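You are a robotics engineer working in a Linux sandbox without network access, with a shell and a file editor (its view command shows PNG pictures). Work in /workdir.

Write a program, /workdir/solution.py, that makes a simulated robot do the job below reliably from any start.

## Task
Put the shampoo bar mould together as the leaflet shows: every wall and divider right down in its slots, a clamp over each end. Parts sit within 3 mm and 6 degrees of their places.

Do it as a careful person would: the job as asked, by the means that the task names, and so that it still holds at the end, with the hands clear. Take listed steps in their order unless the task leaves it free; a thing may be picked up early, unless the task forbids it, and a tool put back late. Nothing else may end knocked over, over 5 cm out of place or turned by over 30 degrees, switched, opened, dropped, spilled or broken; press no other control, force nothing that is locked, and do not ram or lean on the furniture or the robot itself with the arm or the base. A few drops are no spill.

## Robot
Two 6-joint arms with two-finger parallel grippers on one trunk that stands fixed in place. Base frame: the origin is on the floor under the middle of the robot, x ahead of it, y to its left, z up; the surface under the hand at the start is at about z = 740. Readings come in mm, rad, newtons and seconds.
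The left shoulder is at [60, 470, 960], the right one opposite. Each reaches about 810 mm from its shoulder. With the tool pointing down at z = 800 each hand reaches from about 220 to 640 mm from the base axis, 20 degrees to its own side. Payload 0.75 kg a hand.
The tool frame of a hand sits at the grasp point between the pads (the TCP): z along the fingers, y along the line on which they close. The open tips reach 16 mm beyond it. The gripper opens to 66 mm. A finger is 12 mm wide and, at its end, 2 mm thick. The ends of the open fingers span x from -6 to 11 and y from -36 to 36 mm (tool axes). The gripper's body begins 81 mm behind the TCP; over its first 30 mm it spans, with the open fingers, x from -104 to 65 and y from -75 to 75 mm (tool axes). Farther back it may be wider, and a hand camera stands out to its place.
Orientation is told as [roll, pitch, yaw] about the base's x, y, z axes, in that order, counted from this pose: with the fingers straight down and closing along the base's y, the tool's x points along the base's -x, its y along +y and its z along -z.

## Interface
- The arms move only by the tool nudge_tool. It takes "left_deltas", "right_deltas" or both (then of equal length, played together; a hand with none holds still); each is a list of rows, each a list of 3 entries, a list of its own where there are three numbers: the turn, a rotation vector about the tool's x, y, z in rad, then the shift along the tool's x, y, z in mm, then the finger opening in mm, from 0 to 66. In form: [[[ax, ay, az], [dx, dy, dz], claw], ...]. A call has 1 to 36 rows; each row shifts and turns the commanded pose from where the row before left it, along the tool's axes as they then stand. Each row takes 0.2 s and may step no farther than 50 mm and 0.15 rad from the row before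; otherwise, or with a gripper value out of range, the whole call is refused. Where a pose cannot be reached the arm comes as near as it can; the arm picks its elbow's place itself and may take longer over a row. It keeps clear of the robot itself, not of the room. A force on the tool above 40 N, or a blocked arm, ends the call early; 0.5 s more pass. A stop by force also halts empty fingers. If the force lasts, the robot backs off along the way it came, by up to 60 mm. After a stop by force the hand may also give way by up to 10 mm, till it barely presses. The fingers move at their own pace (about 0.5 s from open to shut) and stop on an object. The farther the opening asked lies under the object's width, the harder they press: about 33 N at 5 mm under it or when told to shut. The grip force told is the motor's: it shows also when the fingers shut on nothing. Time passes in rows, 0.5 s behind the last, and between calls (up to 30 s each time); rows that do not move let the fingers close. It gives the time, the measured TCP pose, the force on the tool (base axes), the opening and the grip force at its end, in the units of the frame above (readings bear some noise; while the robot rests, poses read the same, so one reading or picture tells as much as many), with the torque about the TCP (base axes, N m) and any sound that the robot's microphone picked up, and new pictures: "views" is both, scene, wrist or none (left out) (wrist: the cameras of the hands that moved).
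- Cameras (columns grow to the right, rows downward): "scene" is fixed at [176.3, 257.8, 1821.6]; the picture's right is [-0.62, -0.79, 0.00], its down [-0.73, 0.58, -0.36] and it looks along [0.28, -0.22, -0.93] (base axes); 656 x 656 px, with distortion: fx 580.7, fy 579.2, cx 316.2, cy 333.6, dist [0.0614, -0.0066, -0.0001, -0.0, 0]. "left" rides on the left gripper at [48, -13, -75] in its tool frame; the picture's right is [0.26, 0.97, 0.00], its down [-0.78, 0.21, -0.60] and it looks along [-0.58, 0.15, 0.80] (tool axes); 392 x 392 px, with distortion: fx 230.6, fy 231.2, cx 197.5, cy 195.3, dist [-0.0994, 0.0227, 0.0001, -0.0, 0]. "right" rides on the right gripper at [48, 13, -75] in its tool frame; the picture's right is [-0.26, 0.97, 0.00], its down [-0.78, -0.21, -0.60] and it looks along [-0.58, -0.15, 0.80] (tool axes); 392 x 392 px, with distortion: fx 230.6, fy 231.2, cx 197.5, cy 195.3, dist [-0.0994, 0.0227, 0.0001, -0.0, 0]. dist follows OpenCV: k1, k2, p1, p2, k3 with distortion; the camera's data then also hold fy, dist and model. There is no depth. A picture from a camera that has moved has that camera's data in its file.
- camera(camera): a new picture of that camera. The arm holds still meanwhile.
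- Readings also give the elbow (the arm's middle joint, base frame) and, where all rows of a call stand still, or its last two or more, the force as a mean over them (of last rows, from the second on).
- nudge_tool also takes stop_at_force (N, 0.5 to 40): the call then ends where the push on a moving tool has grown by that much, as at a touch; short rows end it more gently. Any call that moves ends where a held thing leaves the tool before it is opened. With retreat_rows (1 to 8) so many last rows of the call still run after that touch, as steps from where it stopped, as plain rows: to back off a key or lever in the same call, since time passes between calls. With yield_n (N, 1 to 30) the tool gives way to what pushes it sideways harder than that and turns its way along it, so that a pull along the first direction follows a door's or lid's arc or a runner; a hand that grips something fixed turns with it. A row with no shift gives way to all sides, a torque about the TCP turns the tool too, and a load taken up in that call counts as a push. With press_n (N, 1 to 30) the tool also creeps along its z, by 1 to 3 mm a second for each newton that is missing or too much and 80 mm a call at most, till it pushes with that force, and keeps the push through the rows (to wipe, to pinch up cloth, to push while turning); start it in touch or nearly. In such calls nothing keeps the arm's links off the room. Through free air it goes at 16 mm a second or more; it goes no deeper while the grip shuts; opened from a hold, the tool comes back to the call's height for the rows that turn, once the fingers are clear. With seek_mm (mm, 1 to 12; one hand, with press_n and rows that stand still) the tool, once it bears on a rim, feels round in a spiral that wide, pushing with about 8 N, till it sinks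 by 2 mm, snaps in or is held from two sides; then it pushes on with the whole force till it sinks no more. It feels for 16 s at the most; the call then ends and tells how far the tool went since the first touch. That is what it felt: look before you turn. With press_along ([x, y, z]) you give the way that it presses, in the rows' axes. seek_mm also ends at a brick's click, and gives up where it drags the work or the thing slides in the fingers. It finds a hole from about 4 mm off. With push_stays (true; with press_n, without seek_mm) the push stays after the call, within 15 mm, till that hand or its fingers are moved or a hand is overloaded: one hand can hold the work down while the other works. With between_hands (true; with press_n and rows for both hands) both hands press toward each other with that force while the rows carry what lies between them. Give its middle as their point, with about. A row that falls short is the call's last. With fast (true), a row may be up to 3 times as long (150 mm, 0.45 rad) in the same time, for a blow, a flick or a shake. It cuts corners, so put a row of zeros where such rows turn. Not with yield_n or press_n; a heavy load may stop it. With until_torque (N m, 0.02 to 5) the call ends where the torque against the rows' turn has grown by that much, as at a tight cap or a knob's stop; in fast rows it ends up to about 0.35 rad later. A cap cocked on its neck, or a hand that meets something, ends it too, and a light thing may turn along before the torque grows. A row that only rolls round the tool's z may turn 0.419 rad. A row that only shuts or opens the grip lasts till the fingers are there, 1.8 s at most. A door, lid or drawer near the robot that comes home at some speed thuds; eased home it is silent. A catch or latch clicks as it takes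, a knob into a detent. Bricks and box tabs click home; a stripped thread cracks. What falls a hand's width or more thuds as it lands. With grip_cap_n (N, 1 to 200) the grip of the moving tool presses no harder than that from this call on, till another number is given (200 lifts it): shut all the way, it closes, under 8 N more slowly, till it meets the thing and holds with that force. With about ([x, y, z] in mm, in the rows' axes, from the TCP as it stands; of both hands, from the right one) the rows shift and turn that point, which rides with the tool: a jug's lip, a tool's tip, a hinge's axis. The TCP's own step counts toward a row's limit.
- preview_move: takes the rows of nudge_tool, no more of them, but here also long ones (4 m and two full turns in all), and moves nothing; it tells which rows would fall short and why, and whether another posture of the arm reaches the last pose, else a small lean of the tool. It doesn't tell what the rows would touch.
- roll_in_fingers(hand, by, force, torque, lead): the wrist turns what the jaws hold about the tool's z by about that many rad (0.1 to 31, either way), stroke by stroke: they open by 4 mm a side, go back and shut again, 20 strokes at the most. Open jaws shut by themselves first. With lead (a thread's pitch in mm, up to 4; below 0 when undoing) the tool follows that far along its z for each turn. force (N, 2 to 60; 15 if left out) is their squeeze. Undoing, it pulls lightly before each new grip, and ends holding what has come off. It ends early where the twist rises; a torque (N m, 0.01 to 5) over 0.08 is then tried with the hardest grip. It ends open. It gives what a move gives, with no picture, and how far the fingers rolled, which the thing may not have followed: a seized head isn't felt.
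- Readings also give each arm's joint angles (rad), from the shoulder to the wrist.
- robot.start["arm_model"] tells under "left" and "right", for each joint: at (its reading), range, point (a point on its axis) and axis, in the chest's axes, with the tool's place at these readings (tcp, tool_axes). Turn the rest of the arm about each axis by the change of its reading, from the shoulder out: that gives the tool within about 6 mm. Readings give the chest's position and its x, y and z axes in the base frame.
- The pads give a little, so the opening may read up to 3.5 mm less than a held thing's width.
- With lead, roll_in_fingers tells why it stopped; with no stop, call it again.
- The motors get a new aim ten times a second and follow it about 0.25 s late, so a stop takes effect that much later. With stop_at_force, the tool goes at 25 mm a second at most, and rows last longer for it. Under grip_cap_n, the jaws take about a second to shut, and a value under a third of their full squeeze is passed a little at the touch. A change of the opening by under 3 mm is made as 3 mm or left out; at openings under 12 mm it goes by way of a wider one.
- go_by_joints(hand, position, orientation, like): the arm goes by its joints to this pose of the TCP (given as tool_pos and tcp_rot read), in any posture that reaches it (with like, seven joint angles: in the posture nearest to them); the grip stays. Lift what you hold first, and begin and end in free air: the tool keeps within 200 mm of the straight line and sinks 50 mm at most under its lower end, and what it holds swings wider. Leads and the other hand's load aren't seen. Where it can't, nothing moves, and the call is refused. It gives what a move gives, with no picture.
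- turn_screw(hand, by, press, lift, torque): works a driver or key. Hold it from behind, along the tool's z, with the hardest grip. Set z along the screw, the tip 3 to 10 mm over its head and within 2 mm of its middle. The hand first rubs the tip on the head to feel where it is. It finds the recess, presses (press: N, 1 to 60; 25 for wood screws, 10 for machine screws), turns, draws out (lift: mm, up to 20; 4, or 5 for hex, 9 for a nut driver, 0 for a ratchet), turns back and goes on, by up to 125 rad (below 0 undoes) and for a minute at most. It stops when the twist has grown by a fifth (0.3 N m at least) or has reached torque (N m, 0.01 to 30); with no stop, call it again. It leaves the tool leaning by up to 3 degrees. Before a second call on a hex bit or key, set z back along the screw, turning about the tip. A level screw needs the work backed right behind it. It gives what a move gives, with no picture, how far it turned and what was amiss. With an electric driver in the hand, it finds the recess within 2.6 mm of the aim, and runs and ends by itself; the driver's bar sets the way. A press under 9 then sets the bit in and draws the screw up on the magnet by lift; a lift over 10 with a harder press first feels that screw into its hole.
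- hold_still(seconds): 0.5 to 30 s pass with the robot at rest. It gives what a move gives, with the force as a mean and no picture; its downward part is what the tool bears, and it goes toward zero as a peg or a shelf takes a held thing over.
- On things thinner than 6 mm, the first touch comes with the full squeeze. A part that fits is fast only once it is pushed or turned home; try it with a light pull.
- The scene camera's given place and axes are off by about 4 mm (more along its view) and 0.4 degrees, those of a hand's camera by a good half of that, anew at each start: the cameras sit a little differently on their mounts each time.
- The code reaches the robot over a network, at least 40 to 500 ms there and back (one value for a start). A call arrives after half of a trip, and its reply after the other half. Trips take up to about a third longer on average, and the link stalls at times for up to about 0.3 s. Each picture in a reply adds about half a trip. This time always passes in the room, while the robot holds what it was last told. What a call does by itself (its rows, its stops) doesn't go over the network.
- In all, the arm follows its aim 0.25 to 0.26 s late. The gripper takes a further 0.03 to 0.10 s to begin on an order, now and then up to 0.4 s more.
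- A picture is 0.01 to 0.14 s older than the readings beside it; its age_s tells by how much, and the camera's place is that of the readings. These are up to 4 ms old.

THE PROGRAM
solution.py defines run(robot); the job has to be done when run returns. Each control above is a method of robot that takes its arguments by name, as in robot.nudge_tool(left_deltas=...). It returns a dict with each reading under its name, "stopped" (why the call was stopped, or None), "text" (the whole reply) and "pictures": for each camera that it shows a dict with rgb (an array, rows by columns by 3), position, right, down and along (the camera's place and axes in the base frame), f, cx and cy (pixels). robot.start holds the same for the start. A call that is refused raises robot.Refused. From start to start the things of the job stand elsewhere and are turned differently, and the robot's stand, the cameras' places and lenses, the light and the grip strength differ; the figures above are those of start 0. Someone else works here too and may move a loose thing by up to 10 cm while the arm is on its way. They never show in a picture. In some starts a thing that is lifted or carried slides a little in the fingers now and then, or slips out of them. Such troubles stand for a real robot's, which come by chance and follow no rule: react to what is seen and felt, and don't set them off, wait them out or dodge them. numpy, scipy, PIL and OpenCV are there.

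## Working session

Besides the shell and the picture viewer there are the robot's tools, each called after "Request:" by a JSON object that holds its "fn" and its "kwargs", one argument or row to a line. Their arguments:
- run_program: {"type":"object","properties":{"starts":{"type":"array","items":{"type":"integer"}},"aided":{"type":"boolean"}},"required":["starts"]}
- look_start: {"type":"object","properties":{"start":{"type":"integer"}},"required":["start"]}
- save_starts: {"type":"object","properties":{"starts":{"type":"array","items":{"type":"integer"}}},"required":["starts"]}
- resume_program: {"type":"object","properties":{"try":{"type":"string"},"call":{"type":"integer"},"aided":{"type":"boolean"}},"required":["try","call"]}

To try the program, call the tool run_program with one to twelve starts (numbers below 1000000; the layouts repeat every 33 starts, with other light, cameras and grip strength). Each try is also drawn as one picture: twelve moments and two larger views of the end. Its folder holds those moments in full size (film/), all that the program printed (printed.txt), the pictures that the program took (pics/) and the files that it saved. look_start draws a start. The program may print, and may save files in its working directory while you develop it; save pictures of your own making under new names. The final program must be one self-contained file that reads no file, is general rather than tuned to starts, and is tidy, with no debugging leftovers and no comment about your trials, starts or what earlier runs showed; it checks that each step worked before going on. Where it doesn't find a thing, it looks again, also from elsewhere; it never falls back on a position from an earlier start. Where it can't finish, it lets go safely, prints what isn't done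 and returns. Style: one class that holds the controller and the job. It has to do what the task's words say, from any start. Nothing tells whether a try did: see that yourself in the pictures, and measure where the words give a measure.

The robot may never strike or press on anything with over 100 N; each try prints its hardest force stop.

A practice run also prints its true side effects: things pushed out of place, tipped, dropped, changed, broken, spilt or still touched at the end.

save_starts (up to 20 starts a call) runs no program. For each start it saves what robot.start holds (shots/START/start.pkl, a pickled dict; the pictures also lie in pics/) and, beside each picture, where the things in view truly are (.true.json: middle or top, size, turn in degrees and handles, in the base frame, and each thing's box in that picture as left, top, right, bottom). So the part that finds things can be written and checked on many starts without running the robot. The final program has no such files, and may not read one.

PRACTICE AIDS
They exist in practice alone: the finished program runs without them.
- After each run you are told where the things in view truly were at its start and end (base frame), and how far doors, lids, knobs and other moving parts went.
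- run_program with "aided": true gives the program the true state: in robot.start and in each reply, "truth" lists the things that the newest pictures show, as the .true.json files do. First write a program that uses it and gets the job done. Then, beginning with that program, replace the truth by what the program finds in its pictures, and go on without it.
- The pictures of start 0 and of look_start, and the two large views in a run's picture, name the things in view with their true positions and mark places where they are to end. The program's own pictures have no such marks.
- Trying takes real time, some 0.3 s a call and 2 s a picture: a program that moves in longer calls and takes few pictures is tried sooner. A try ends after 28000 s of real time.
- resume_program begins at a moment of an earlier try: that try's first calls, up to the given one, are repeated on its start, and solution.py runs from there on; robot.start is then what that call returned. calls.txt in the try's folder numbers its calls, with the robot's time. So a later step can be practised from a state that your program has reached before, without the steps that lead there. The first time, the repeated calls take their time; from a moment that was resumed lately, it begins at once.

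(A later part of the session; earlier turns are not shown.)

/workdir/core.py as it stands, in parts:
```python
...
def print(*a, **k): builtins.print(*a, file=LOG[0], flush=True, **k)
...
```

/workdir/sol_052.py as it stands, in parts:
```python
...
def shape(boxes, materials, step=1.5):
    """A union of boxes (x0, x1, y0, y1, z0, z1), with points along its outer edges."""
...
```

Request:
{"fn": "run_program", "kwargs": {
  "starts": [212,213,214,215,216,217,218,219,220,221,222,223]
}}

```text
start 212: the program ran to its end; ended at 820 s after 442 calls; force stops 0; side effects: none; picture: runs/052_start212/film.png
truly, at the start (base frame, mm): mould base middle [540.0, -39.0, 752.0], turned 164.0 degrees; mould side middle [509.0, 288.0, 780.0], turned -86.0 degrees; mould end middle [647.0, -283.0, 774.0], turned -89.0 degrees; mould clamp middle [384.0, -323.0, 767.0], turned 127.0 degrees; mould side middle [574.0, 292.0, 780.0], turned -86.0 degrees; mould end middle [651.0, -427.0, 774.0], turned -89.0 degrees; mould clamp middle [415.0, 317.0, 767.0], turned -103.0 degrees; long divider middle [644.0, 296.0, 774.0], turned -86.0 degrees; short divider middle [513.0, -287.0, 780.0], turned -89.0 degrees; short divider middle [516.0, -431.0, 780.0], turned -89.0 degrees; short divider middle [577.0, -285.0, 780.0], turned -89.0 degrees; short divider middle [581.0, -429.0, 780.0], turned -89.0 degrees; parts board middle [549.0, -358.0, 759.0], turned -89.0 degrees; parts board middle [544.0, 290.0, 759.0], turned -86.0 degrees
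truly, at the end (base frame, mm): mould base middle [364.0, 9.0, 752.0], turned 125.0 degrees; mould side middle [410.0, 41.0, 783.0], turned 125.0 degrees; mould end middle [304.0, 96.0, 789.0], turned -145.0 degrees; mould clamp middle [424.0, -77.0, 810.0], turned 35.0 degrees; mould side middle [318.0, -23.0, 783.0], turned -55.0 degrees; mould end middle [424.0, -76.0, 789.0], turned 35.0 degrees; mould clamp middle [303.0, 96.0, 810.0], turned -145.0 degrees; long divider middle [364.0, 10.0, 789.0], turned -55.0 degrees; short divider middle [399.0, -39.0, 795.0], turned 35.0 degrees; short divider middle [376.0, -7.0, 795.0], turned 35.0 degrees; short divider middle [353.0, 26.0, 795.0], turned 35.0 degrees; short divider middle [330.0, 59.0, 795.0], turned 35.0 degrees

start 213: the program ran to its end; ended at 791 s after 517 calls; force stops 0; side effects: none; picture: runs/052_start213/film.png
truly, at the start (base frame, mm): mould base middle [493.0, 62.0, 752.0], turned 150.0 degrees; mould side middle [520.0, 375.0, 780.0], turned -90.0 degrees; mould end middle [655.0, -163.0, 774.0], turned -90.0 degrees; mould clamp middle [381.0, -281.0, 767.0], turned 35.0 degrees; mould side middle [585.0, 375.0, 780.0], turned -90.0 degrees; mould end middle [655.0, -307.0, 774.0], turned -90.0 degrees; mould clamp middle [394.0, 442.0, 763.0], turned 85.0 degrees; long divider middle [655.0, 375.0, 774.0], turned -90.0 degrees; short divider middle [520.0, -163.0, 780.0], turned -90.0 degrees; short divider middle [520.0, -307.0, 780.0], turned -90.0 degrees; short divider middle [585.0, -163.0, 780.0], turned -90.0 degrees; short divider middle [585.0, -307.0, 780.0], turned -90.0 degrees; parts board middle [555.0, -235.0, 759.0], turned -90.0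 degrees; parts board middle [555.0, 375.0, 759.0], turned -90.0 degrees; teal t-shirt middle [556.0, -518.0, 776.0], its own corners (two of the hem, then the upper outer ends) [[570.0, -600.0, 746.0], [552.0, -531.0, 745.0], [660.0, -471.0, 745.0], [481.0, -575.0, 745.0]], the middle of its top edge [581.0, -440.0, 750.0], 19% lying open
truly, at the end (base frame, mm): mould base middle [371.0, 79.0, 752.0], turned 131.0 degrees; mould side middle [413.0, 116.0, 783.0], turned 131.0 degrees; mould end middle [302.0, 159.0, 789.0], turned -139.0 degrees; mould clamp middle [440.0, 0.0, 810.0], turned -139.0 degrees; mould side middle [329.0, 42.0, 783.0], turned -49.0 degrees; mould end middle [440.0, 0.0, 789.0], turned 41.0 degrees; mould clamp middle [302.0, 159.0, 810.0], turned 42.0 degrees; long divider middle [371.0, 79.0, 789.0], turned -49.0 degrees; short divider middle [410.0, 34.0, 795.0], turned -139.0 degrees; short divider middle [384.0, 64.0, 795.0], turned 41.0 degrees; short divider middle [358.0, 95.0, 795.0], turned -139.0 degrees; short divider middle [332.0, 124.0, 795.0], turned 41.0 degrees

start 214: the program ran to its end; ended at 877 s after 590 calls; force stops 0; side effects: none; picture: runs/052_start214/film.png
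truly, at the start (base frame, mm): mould base middle [498.0, 15.0, 752.0], turned -164.0 degrees; mould side middle [520.0, 325.0, 780.0], turned -90.0 degrees; mould end middle [655.0, -213.0, 774.0], turned -90.0 degrees; mould clamp middle [414.0, -278.0, 771.0], turned -171.0 degrees; mould side middle [585.0, 325.0, 780.0], turned -90.0 degrees; mould end middle [655.0, -357.0, 774.0], turned -90.0 degrees; mould clamp middle [422.0, 385.0, 767.0], turned 58.0 degrees; long divider middle [655.0, 325.0, 774.0], turned -90.0 degrees; short divider middle [520.0, -213.0, 780.0], turned -90.0 degrees; short divider middle [520.0, -357.0, 780.0], turned -90.0 degrees; short divider middle [585.0, -213.0, 780.0], turned -90.0 degrees; short divider middle [585.0, -357.0, 780.0], turned -90.0 degrees; parts board middle [555.0, -285.0, 759.0], turned -90.0 degrees; parts board middle [555.0, 325.0, 759.0], turned -90.0 degrees; teal t-shirt middle [556.0, -568.0, 776.0], its own corners (two of the hem, then the upper outer ends) [[569.0, -650.0, 746.0], [552.0, -581.0, 745.0], [660.0, -521.0, 745.0], [481.0, -625.0, 745.0]], the middle of its top edge [581.0, -490.0, 750.0], 19% lying open; laundry tub middle [565.0, -576.0, 782.0], turned -90.0 degrees
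truly, at the end (base frame, mm): mould base middle [326.0, 11.0, 752.0], turned 135.0 degrees; mould side middle [366.0, 50.0, 783.0], turned 135.0 degrees; mould end middle [252.0, 84.0, 789.0], turned -135.0 degrees; mould clamp middle [399.0, -63.0, 810.0], turned -135.0 degrees; mould side middle [286.0, -29.0, 783.0], turned -45.0 degrees; mould end middle [401.0, -64.0, 789.0], turned 45.0 degrees; mould clamp middle [252.0, 85.0, 810.0], turned -135.0 degrees; long divider middle [326.0, 10.0, 789.0], turned -45.0 degrees; short divider middle [369.0, -32.0, 795.0], turned 45.0 degrees; short divider middle [340.0, -4.0, 795.0], turned 45.0 degrees; short divider middle [312.0, 25.0, 795.0], turned -135.0 degrees; short divider middle [284.0, 53.0, 795.0], turned 45.0 degrees

start 215: the program ran to its end; ended at 733 s after 477 calls; force stops 0; side effects: none; picture: runs/052_start215/film.png
truly, at the start (base frame, mm): mould base middle [554.0, -28.0, 752.0], turned -96.0 degrees; mould side middle [514.0, 290.0, 780.0], turned -95.0 degrees; mould end middle [655.0, -263.0, 774.0], turned -90.0 degrees; mould clamp middle [397.0, -319.0, 767.0], turned -131.0 degrees; mould side middle [579.0, 285.0, 780.0], turned -95.0 degrees; mould end middle [655.0, -407.0, 774.0], turned -90.0 degrees; mould clamp middle [416.0, 356.0, 771.0], turned -27.0 degrees; long divider middle [649.0, 280.0, 774.0], turned -95.0 degrees; short divider middle [520.0, -263.0, 780.0], turned -90.0 degrees; short divider middle [520.0, -407.0, 780.0], turned -90.0 degrees; short divider middle [585.0, -263.0, 780.0], turned -90.0 degrees; short divider middle [585.0, -407.0, 780.0], turned -90.0 degrees; parts board middle [555.0, -335.0, 759.0], turned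 -90.0 degrees; parts board middle [549.0, 288.0, 759.0], turned -95.0 degrees
truly, at the end (base frame, mm): mould base middle [363.0, -35.0, 752.0], turned -56.0 degrees; mould side middle [410.0, -4.0, 783.0], turned 124.0 degrees; mould end middle [306.0, 52.0, 789.0], turned -146.0 degrees; mould clamp middle [421.0, -122.0, 810.0], turned -147.0 degrees; mould side middle [317.0, -66.0, 783.0], turned -56.0 degrees; mould end middle [422.0, -123.0, 789.0], turned 34.0 degrees; mould clamp middle [305.0, 53.0, 810.0], turned -146.0 degrees; long divider middle [364.0, -36.0, 789.0], turned -56.0 degrees; short divider middle [397.0, -85.0, 795.0], turned 34.0 degrees; short divider middle [375.0, -52.0, 795.0], turned 34.0 degrees; short divider middle [353.0, -19.0, 795.0], turned -146.0 degrees; short divider middle [330.0, 14.0, 795.0], turned 34.0 degrees

start 216: the program ran to its end; ended at 1106 s after 619 calls; force stops 0; side effects: none; picture: runs/052_start216/film.png
truly, at the start (base frame, mm): mould base middle [515.0, -44.0, 752.0], turned 28.0 degrees; mould side middle [504.0, 263.0, 780.0], turned -97.0 degrees; mould end middle [649.0, -268.0, 774.0], turned -89.0 degrees; mould clamp middle [374.0, -386.0, 763.0], turned -82.0 degrees; mould side middle [569.0, 256.0, 780.0], turned -97.0 degrees; mould end middle [652.0, -412.0, 774.0], turned -89.0 degrees; mould clamp middle [457.0, 379.0, 756.0], turned 119.0 degrees; long divider middle [639.0, 248.0, 774.0], turned -97.0 degrees; short divider middle [514.0, -270.0, 780.0], turned -89.0 degrees; short divider middle [517.0, -414.0, 780.0], turned -89.0 degrees; short divider middle [579.0, -269.0, 780.0], turned -89.0 degrees; short divider middle [582.0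, -413.0, 780.0], turned -89.0 degrees; parts board middle [551.0, -342.0, 759.0], turned -89.0 degrees; parts board middle [539.0, 259.0, 759.0], turned -97.0 degrees
truly, at the end (base frame, mm): mould base middle [369.0, -13.0, 752.0], turned -50.0 degrees; mould side middle [412.0, 23.0, 783.0], turned 130.0 degrees; mould end middle [301.0, 66.0, 789.0], turned -140.0 degrees; mould clamp middle [436.0, -93.0, 810.0], turned -141.0 degrees; mould side middle [326.0, -49.0, 783.0], turned -50.0 degrees; mould end middle [437.0, -94.0, 789.0], turned 40.0 degrees; mould clamp middle [301.0, 67.0, 810.0], turned 40.0 degrees; long divider middle [369.0, -14.0, 789.0], turned -50.0 degrees; short divider middle [408.0, -59.0, 795.0], turned 40.0 degrees; short divider middle [382.0, -29.0, 795.0], turned 40.0 degrees; short divider middle [357.0, 2.0, 795.0], turned 40.0 degrees; short divider middle [331.0, 32.0, 795.0], turned 40.0 degrees

start 217: the program ran to its end; ended at 700 s after 461 calls; force stops 0; side effects: none; picture: runs/052_start217/film.png
truly, at the start (base frame, mm): mould base middle [491.0, -4.0, 752.0], turned 161.0 degrees; mould side middle [520.0, 275.0, 780.0], turned -90.0 degrees; mould end middle [654.0, -277.0, 774.0], turned -93.0 degrees; mould clamp middle [421.0, -321.0, 771.0], turned 46.0 degrees; mould side middle [585.0, 275.0, 780.0], turned -90.0 degrees; mould end middle [646.0, -420.0, 774.0], turned -93.0 degrees; mould clamp middle [439.0, 324.0, 773.0], turned -36.0 degrees; long divider middle [655.0, 275.0, 774.0], turned -90.0 degrees; short divider middle [520.0, -269.0, 780.0], turned -93.0 degrees; short divider middle [512.0, -413.0, 780.0], turned -93.0 degrees; short divider middle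 [585.0, -273.0, 780.0], turned -93.0 degrees; short divider middle [576.0, -416.0, 780.0], turned -93.0 degrees; parts board middle [555.0, 275.0, 759.0], turned -90.0 degrees; parts board middle [551.0, -343.0, 759.0], turned -93.0 degrees
truly, at the end (base frame, mm): mould base middle [358.0, -35.0, 752.0], turned 130.0 degrees; mould side middle [401.0, 1.0, 783.0], turned 130.0 degrees; mould end middle [291.0, 45.0, 789.0], turned -140.0 degrees; mould clamp middle [425.0, -115.0, 810.0], turned 40.0 degrees; mould side middle [315.0, -71.0, 783.0], turned -50.0 degrees; mould end middle [427.0, -115.0, 789.0], turned 40.0 degrees; mould clamp middle [290.0, 45.0, 810.0], turned -140.0 degrees; long divider middle [359.0, -36.0, 789.0], turned -50.0 degrees; short divider middle [398.0, -81.0, 795.0], turned 40.0 degrees; short divider middle [372.0, -51.0, 795.0], turned 40.0 degrees; short divider middle [346.0, -20.0, 795.0], turned -140.0 degrees; short divider middle [320.0, 10.0, 795.0], turned 40.0 degrees

start 218: the program ran to its end; ended at 794 s after 485 calls; force stops 0; side effects: none; picture: runs/052_start218/film.png
truly, at the start (base frame, mm): mould base middle [509.0, 35.0, 752.0], turned 158.0 degrees; mould side middle [509.0, 346.0, 780.0], turned -92.0 degrees; mould end middle [647.0, -185.0, 774.0], turned -88.0 degrees; mould clamp middle [401.0, -234.0, 767.0], turned 105.0 degrees; mould side middle [574.0, 344.0, 780.0], turned -92.0 degrees; mould end middle [652.0, -329.0, 774.0], turned -88.0 degrees; mould clamp middle [432.0, 372.0, 774.0], turned -49.0 degrees; long divider middle [644.0, 342.0, 774.0], turned -92.0 degrees; short divider middle [512.0, -189.0, 780.0], turned -88.0 degrees; short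 divider middle [517.0, -333.0, 780.0], turned -88.0 degrees; short divider middle [577.0, -187.0, 780.0], turned -88.0 degrees; short divider middle [582.0, -331.0, 780.0], turned -88.0 degrees; parts board middle [550.0, -260.0, 759.0], turned -88.0 degrees; parts board middle [544.0, 345.0, 759.0], turned -92.0 degrees; teal t-shirt middle [556.0, -518.0, 776.0], its own corners (two of the hem, then the upper outer ends) [[569.0, -600.0, 746.0], [552.0, -531.0, 745.0], [660.0, -471.0, 745.0], [481.0, -575.0, 745.0]], the middle of its top edge [581.0, -440.0, 750.0], 19% lying open; laundry tub middle [565.0, -526.0, 782.0], turned -90.0 degrees
truly, at the end (base frame, mm): mould base middle [392.0, 46.0, 752.0], turned 140.0 degrees; mould side middle [428.0, 89.0, 783.0], turned 140.0 degrees; mould end middle [312.0, 114.0, 789.0], turned -130.0 degrees; mould clamp middle [473.0, -21.0, 810.0], turned 50.0 degrees; mould side middle [356.0, 3.0, 783.0], turned -40.0 degrees; mould end middle [473.0, -21.0, 789.0], turned 50.0 degrees; mould clamp middle [312.0, 112.0, 810.0], turned -129.0 degrees; long divider middle [392.0, 47.0, 789.0], turned -40.0 degrees; short divider middle [438.0, 8.0, 795.0], turned 50.0 degrees; short divider middle [407.0, 34.0, 795.0], turned 50.0 degrees; short divider middle [377.0, 59.0, 795.0], turned -130.0 degrees; short divider middle [346.0, 85.0, 795.0], turned 50.0 degrees

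start 219: the program ran to its end; ended at 811 s after 442 calls; force stops 0; side effects: none; picture: runs/052_start219/film.png
truly, at the start (base frame, mm): mould base middle [560.0, 18.0, 752.0], turned -88.0 degrees; mould side middle [523.0, 315.0, 780.0], turned -90.0 degrees; mould end middle [650.0, -211.0, 774.0], turned -89.0 degrees; mould clamp middle [374.0, -280.0, 767.0], turned -135.0 degrees; mould side middle [588.0, 315.0, 780.0], turned -90.0 degrees; mould end middle [652.0, -355.0, 774.0], turned -89.0 degrees; mould clamp middle [378.0, 354.0, 767.0], turned -1.0 degrees; long divider middle [658.0, 315.0, 774.0], turned -90.0 degrees; short divider middle [515.0, -213.0, 780.0], turned -89.0 degrees; short divider middle [518.0, -357.0, 780.0], turned -89.0 degrees; short divider middle [580.0, -212.0, 780.0], turned -89.0 degrees; short divider middle [582.0, -356.0, 780.0], turned -89.0 degrees; parts board middle [551.0, -285.0, 759.0], turned -89.0 degrees
truly, at the end (base frame, mm): mould base middle [391.0, 9.0, 752.0], turned -59.0 degrees; mould side middle [439.0, 38.0, 783.0], turned 121.0 degrees; mould end middle [338.0, 100.0, 789.0], turned -149.0 degrees; mould clamp middle [445.0, -80.0, 810.0], turned -149.0 degrees; mould side middle [343.0, -19.0, 783.0], turned -59.0 degrees; mould clamp middle [338.0, 99.0, 810.0], turned -149.0 degrees; long divider middle [391.0, 10.0, 789.0], turned -59.0 degrees; short divider middle [422.0, -41.0, 795.0], turned 31.0 degrees; short divider middle [401.0, -7.0, 795.0], turned 31.0 degrees; short divider middle [381.0, 27.0, 795.0], turned -149.0 degrees; short divider middle [360.0, 62.0, 795.0], turned 31.0 degrees

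start 220: the program ran to its end; ended at 662 s after 444 calls; force stops 0; side effects: none; picture: runs/052_start220/film.png
truly, at the start (base frame, mm): mould base middle [522.0, -19.0, 752.0], turned -76.0 degrees; mould side middle [498.0, 302.0, 780.0], turned -89.0 degrees; mould end middle [655.0, -263.0, 774.0], turned -90.0 degrees; mould clamp middle [393.0, -307.0, 763.0], turned 83.0 degrees; mould side middle [563.0, 303.0, 780.0], turned -89.0 degrees; mould end middle [655.0, -407.0, 774.0], turned -90.0 degrees; mould clamp middle [390.0, 374.0, 767.0], turned 34.0 degrees; long divider middle [633.0, 305.0, 774.0], turned -89.0 degrees; short divider middle [520.0, -263.0, 780.0], turned -90.0 degrees; short divider middle [520.0, -407.0, 780.0], turned -90.0 degrees; short divider middle [585.0, -263.0, 780.0], turned -90.0 degrees; short divider middle [585.0, -407.0, 780.0], turned -90.0 degrees; parts board middle [555.0, -335.0, 759.0], turned -90.0 degrees; parts board middle [533.0, 302.0, 759.0], turned -89.0 degrees; teal t-shirt middle [556.0, -618.0, 776.0], its own corners (two of the hem, then the upper outer ends) [[569.0, -700.0, 746.0], [552.0, -631.0, 745.0], [660.0, -571.0, 745.0], [481.0, -675.0, 745.0]], the middle of its top edge [581.0, -540.0, 750.0], 19% lying open
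truly, at the end (base frame, mm): mould base middle [339.0, -18.0, 752.0], turned -56.0 degrees; mould side middle [385.0, 13.0, 783.0], turned 125.0 degrees; mould end middle [399.0, -105.0, 789.0], turned 34.0 degrees; mould clamp middle [398.0, -104.0, 810.0], turned 34.0 degrees; mould side middle [293.0, -50.0, 783.0], turned -56.0 degrees; mould end middle [280.0, 68.0, 789.0], turned -146.0 degrees; mould clamp middle [279.0, 68.0, 810.0], turned 35.0 degrees; long divider middle [340.0, -19.0, 789.0], turned -56.0 degrees; short divider middle [374.0, -68.0, 795.0], turned 34.0 degrees; short divider middle [351.0, -35.0, 795.0], turned 34.0 degrees; short divider middle [328.0, -2.0, 795.0], turned -146.0 degrees; short divider middle [306.0, 31.0, 795.0], turned 34.0 degrees

start 221: the program ran to its end; ended at 827 s after 458 calls; force stops 0; side effects: none; picture: runs/052_start221/film.png
truly, at the start (base frame, mm): mould base middle [528.0, -37.0, 752.0], turned -89.0 degrees; mould side middle [514.0, 273.0, 780.0], turned -86.0 degrees; mould end middle [653.0, -270.0, 774.0], turned -90.0 degrees; mould clamp middle [370.0, -350.0, 763.0], turned 66.0 degrees; mould side middle [579.0, 278.0, 780.0], turned -86.0 degrees; mould end middle [653.0, -414.0, 774.0], turned -90.0 degrees; mould clamp middle [377.0, 329.0, 767.0], turned 129.0 degrees; long divider middle [648.0, 283.0, 774.0], turned -86.0 degrees; short divider middle [518.0, -270.0, 780.0], turned -90.0 degrees; short divider middle [518.0, -414.0, 780.0], turned -90.0 degrees; short divider middle [583.0, -270.0, 780.0], turned -90.0 degrees; short divider middle [583.0, -414.0, 780.0], turned -90.0 degrees; parts board middle [553.0, -342.0, 759.0], turned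 -90.0 degrees; parts board middle [549.0, 276.0, 759.0], turned -86.0 degrees
truly, at the end (base frame, mm): mould base middle [336.0, -14.0, 752.0], turned -53.0 degrees; mould side middle [381.0, 20.0, 783.0], turned 127.0 degrees; mould end middle [400.0, -97.0, 789.0], turned 37.0 degrees; mould clamp middle [400.0, -98.0, 810.0], turned 37.0 degrees; mould side middle [291.0, -47.0, 783.0], turned -53.0 degrees; mould end middle [273.0, 71.0, 789.0], turned -143.0 degrees; mould clamp middle [272.0, 70.0, 810.0], turned 37.0 degrees; long divider middle [336.0, -13.0, 789.0], turned -53.0 degrees; short divider middle [373.0, -61.0, 795.0], turned 37.0 degrees; short divider middle [348.0, -29.0, 795.0], turned 37.0 degrees; short divider middle [324.0, 3.0, 795.0], turned -143.0 degrees; short divider middle [300.0, 35.0, 795.0], turned 37.0 degrees

start 222: the program ran to its end; ended at 888 s after 500 calls; force stops 0; side effects: none; picture: runs/052_start222/film.png
truly, at the start (base frame, mm): mould base middle [563.0, 68.0, 752.0], turned -84.0 degrees; mould side middle [520.0, 375.0, 780.0], turned -90.0 degrees; mould end middle [649.0, -175.0, 774.0], turned -90.0 degrees; mould clamp middle [420.0, -208.0, 771.0], turned 37.0 degrees; mould side middle [585.0, 375.0, 780.0], turned -90.0 degrees; mould end middle [647.0, -319.0, 774.0], turned -90.0 degrees; mould clamp middle [427.0, 450.0, 767.0], turned -113.0 degrees; long divider middle [655.0, 375.0, 774.0], turned -90.0 degrees; short divider middle [514.0, -173.0, 780.0], turned -90.0 degrees; short divider middle [512.0, -317.0, 780.0], turned -90.0 degrees; short divider middle [579.0, -174.0, 780.0], turned -90.0 degrees; short divider middle [577.0, -318.0,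 780.0], turned -90.0 degrees; parts board middle [548.0, -246.0, 759.0], turned -90.0 degrees; parts board middle [555.0, 375.0, 759.0], turned -90.0 degrees
truly, at the end (base frame, mm): mould base middle [345.0, 46.0, 752.0], turned -57.0 degrees; mould side middle [392.0, 77.0, 783.0], turned 123.0 degrees; mould end middle [288.0, 134.0, 789.0], turned -147.0 degrees; mould clamp middle [403.0, -42.0, 810.0], turned 33.0 degrees; mould side middle [298.0, 15.0, 783.0], turned -57.0 degrees; mould end middle [403.0, -42.0, 789.0], turned 33.0 degrees; mould clamp middle [287.0, 134.0, 810.0], turned -147.0 degrees; long divider middle [346.0, 46.0, 789.0], turned -57.0 degrees; short divider middle [379.0, -4.0, 795.0], turned 33.0 degrees; short divider middle [357.0, 29.0, 795.0], turned 33.0 degrees; short divider middle [335.0, 63.0, 795.0], turned -147.0 degrees; short divider middle [313.0, 96.0, 795.0], turned 33.0 degrees

start 223: the program ran to its end; ended at 746 s after 459 calls; force stops 0; side effects: none; picture: runs/052_start223/film.png
truly, at the start (base frame, mm): mould base middle [492.0, -56.0, 752.0], turned 9.0 degrees; mould side middle [507.0, 275.0, 780.0], turned -94.0 degrees; mould end middle [655.0, -263.0, 774.0], turned -90.0 degrees; mould clamp middle [441.0, -353.0, 774.0], turned -80.0 degrees; mould side middle [572.0, 270.0, 780.0], turned -94.0 degrees; mould end middle [655.0, -407.0, 774.0], turned -90.0 degrees; mould clamp middle [434.0, 344.0, 767.0], turned -133.0 degrees; long divider middle [642.0, 265.0, 774.0], turned -94.0 degrees; short divider middle [520.0, -263.0, 780.0], turned -90.0 degrees; short divider middle [520.0, -407.0, 780.0], turned -90.0 degrees; short divider middle [585.0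, -263.0, 780.0], turned -90.0 degrees; short divider middle [585.0, -407.0, 780.0], turned -90.0 degrees; parts board middle [555.0, -335.0, 759.0], turned -90.0 degrees; parts board middle [542.0, 273.0, 759.0], turned -94.0 degrees
truly, at the end (base frame, mm): mould base middle [340.0, 7.0, 752.0], turned -47.0 degrees; mould side middle [381.0, 46.0, 783.0], turned 133.0 degrees; mould end middle [268.0, 85.0, 789.0], turned -137.0 degrees; mould clamp middle [411.0, -69.0, 810.0], turned -138.0 degrees; mould side middle [298.0, -30.0, 783.0], turned -47.0 degrees; mould end middle [412.0, -69.0, 789.0], turned 43.0 degrees; mould clamp middle [268.0, 84.0, 810.0], turned 43.0 degrees; long divider middle [340.0, 8.0, 789.0], turned -47.0 degrees; short divider middle [381.0, -36.0, 795.0], turned 43.0 degrees; short divider middle [353.0, -7.0, 795.0], turned 43.0 degrees; short divider middle [326.0, 23.0, 795.0], turned -137.0 degrees; short divider middle [299.0, 52.0, 795.0], turned 43.0 degrees
```

```bash
cd /workdir; wc -c runs/052_*/printed.txt | awk '{printf "%s ",$1}'; echo; ls runs/052_start219/pics/*.png | tail -2; python - <<'EOF'
import cv2,glob,numpy as np
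fs=sorted(glob.glob('/workdir/runs/052_start219/pics/*.png'))
im=cv2.imread('/workdir/runs/052_start219/film.png'); print(im.shape)
h=im.shape[0]; low=im[int(h*0.55):]
cv2.imwrite('/workdir/v/m.png',cv2.resize(low,None,fx=min(1,1200/low.shape[1]),fy=min(1,1200/low.shape[1]),interpolation=cv2.INTER_AREA))
EOF
```

```text
0 0 0 0 0 0 0 0 0 0 0 0 0 
runs/052_start219/pics/481_right.png
runs/052_start219/pics/482_left.png
(1000, 1280, 3)
```

View /workdir/v/m.png

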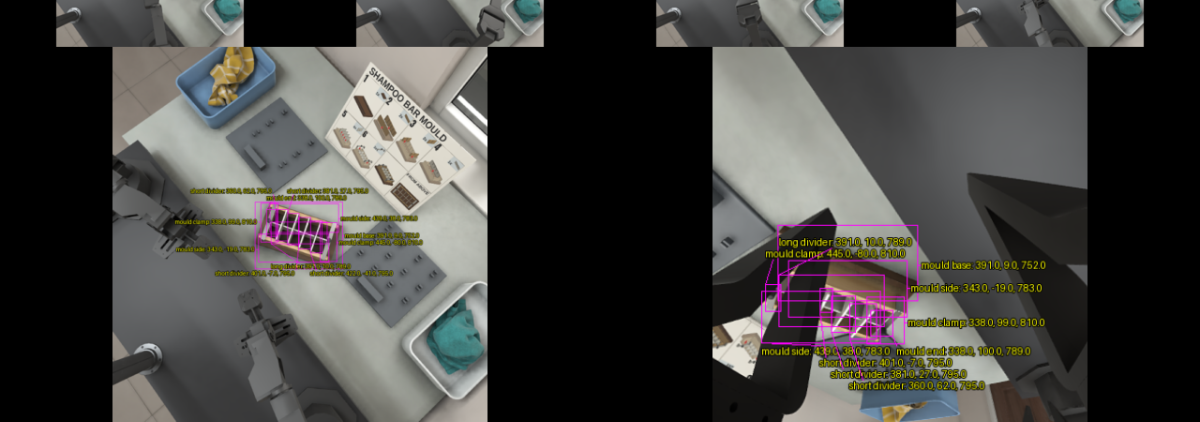

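```bash
cd /workdir && python - <<'EOF'
import cv2,glob,numpy as np
fs=sorted(glob.glob('/workdir/runs/052_start219/pics/*_right.png'))
ims=[cv2.imread(f) for f in (fs[-15],fs[-7],fs[-1])]
cv2.imwrite('/workdir/v/m.png',np.hstack(ims))
EOF
```

```text
(no output)
```

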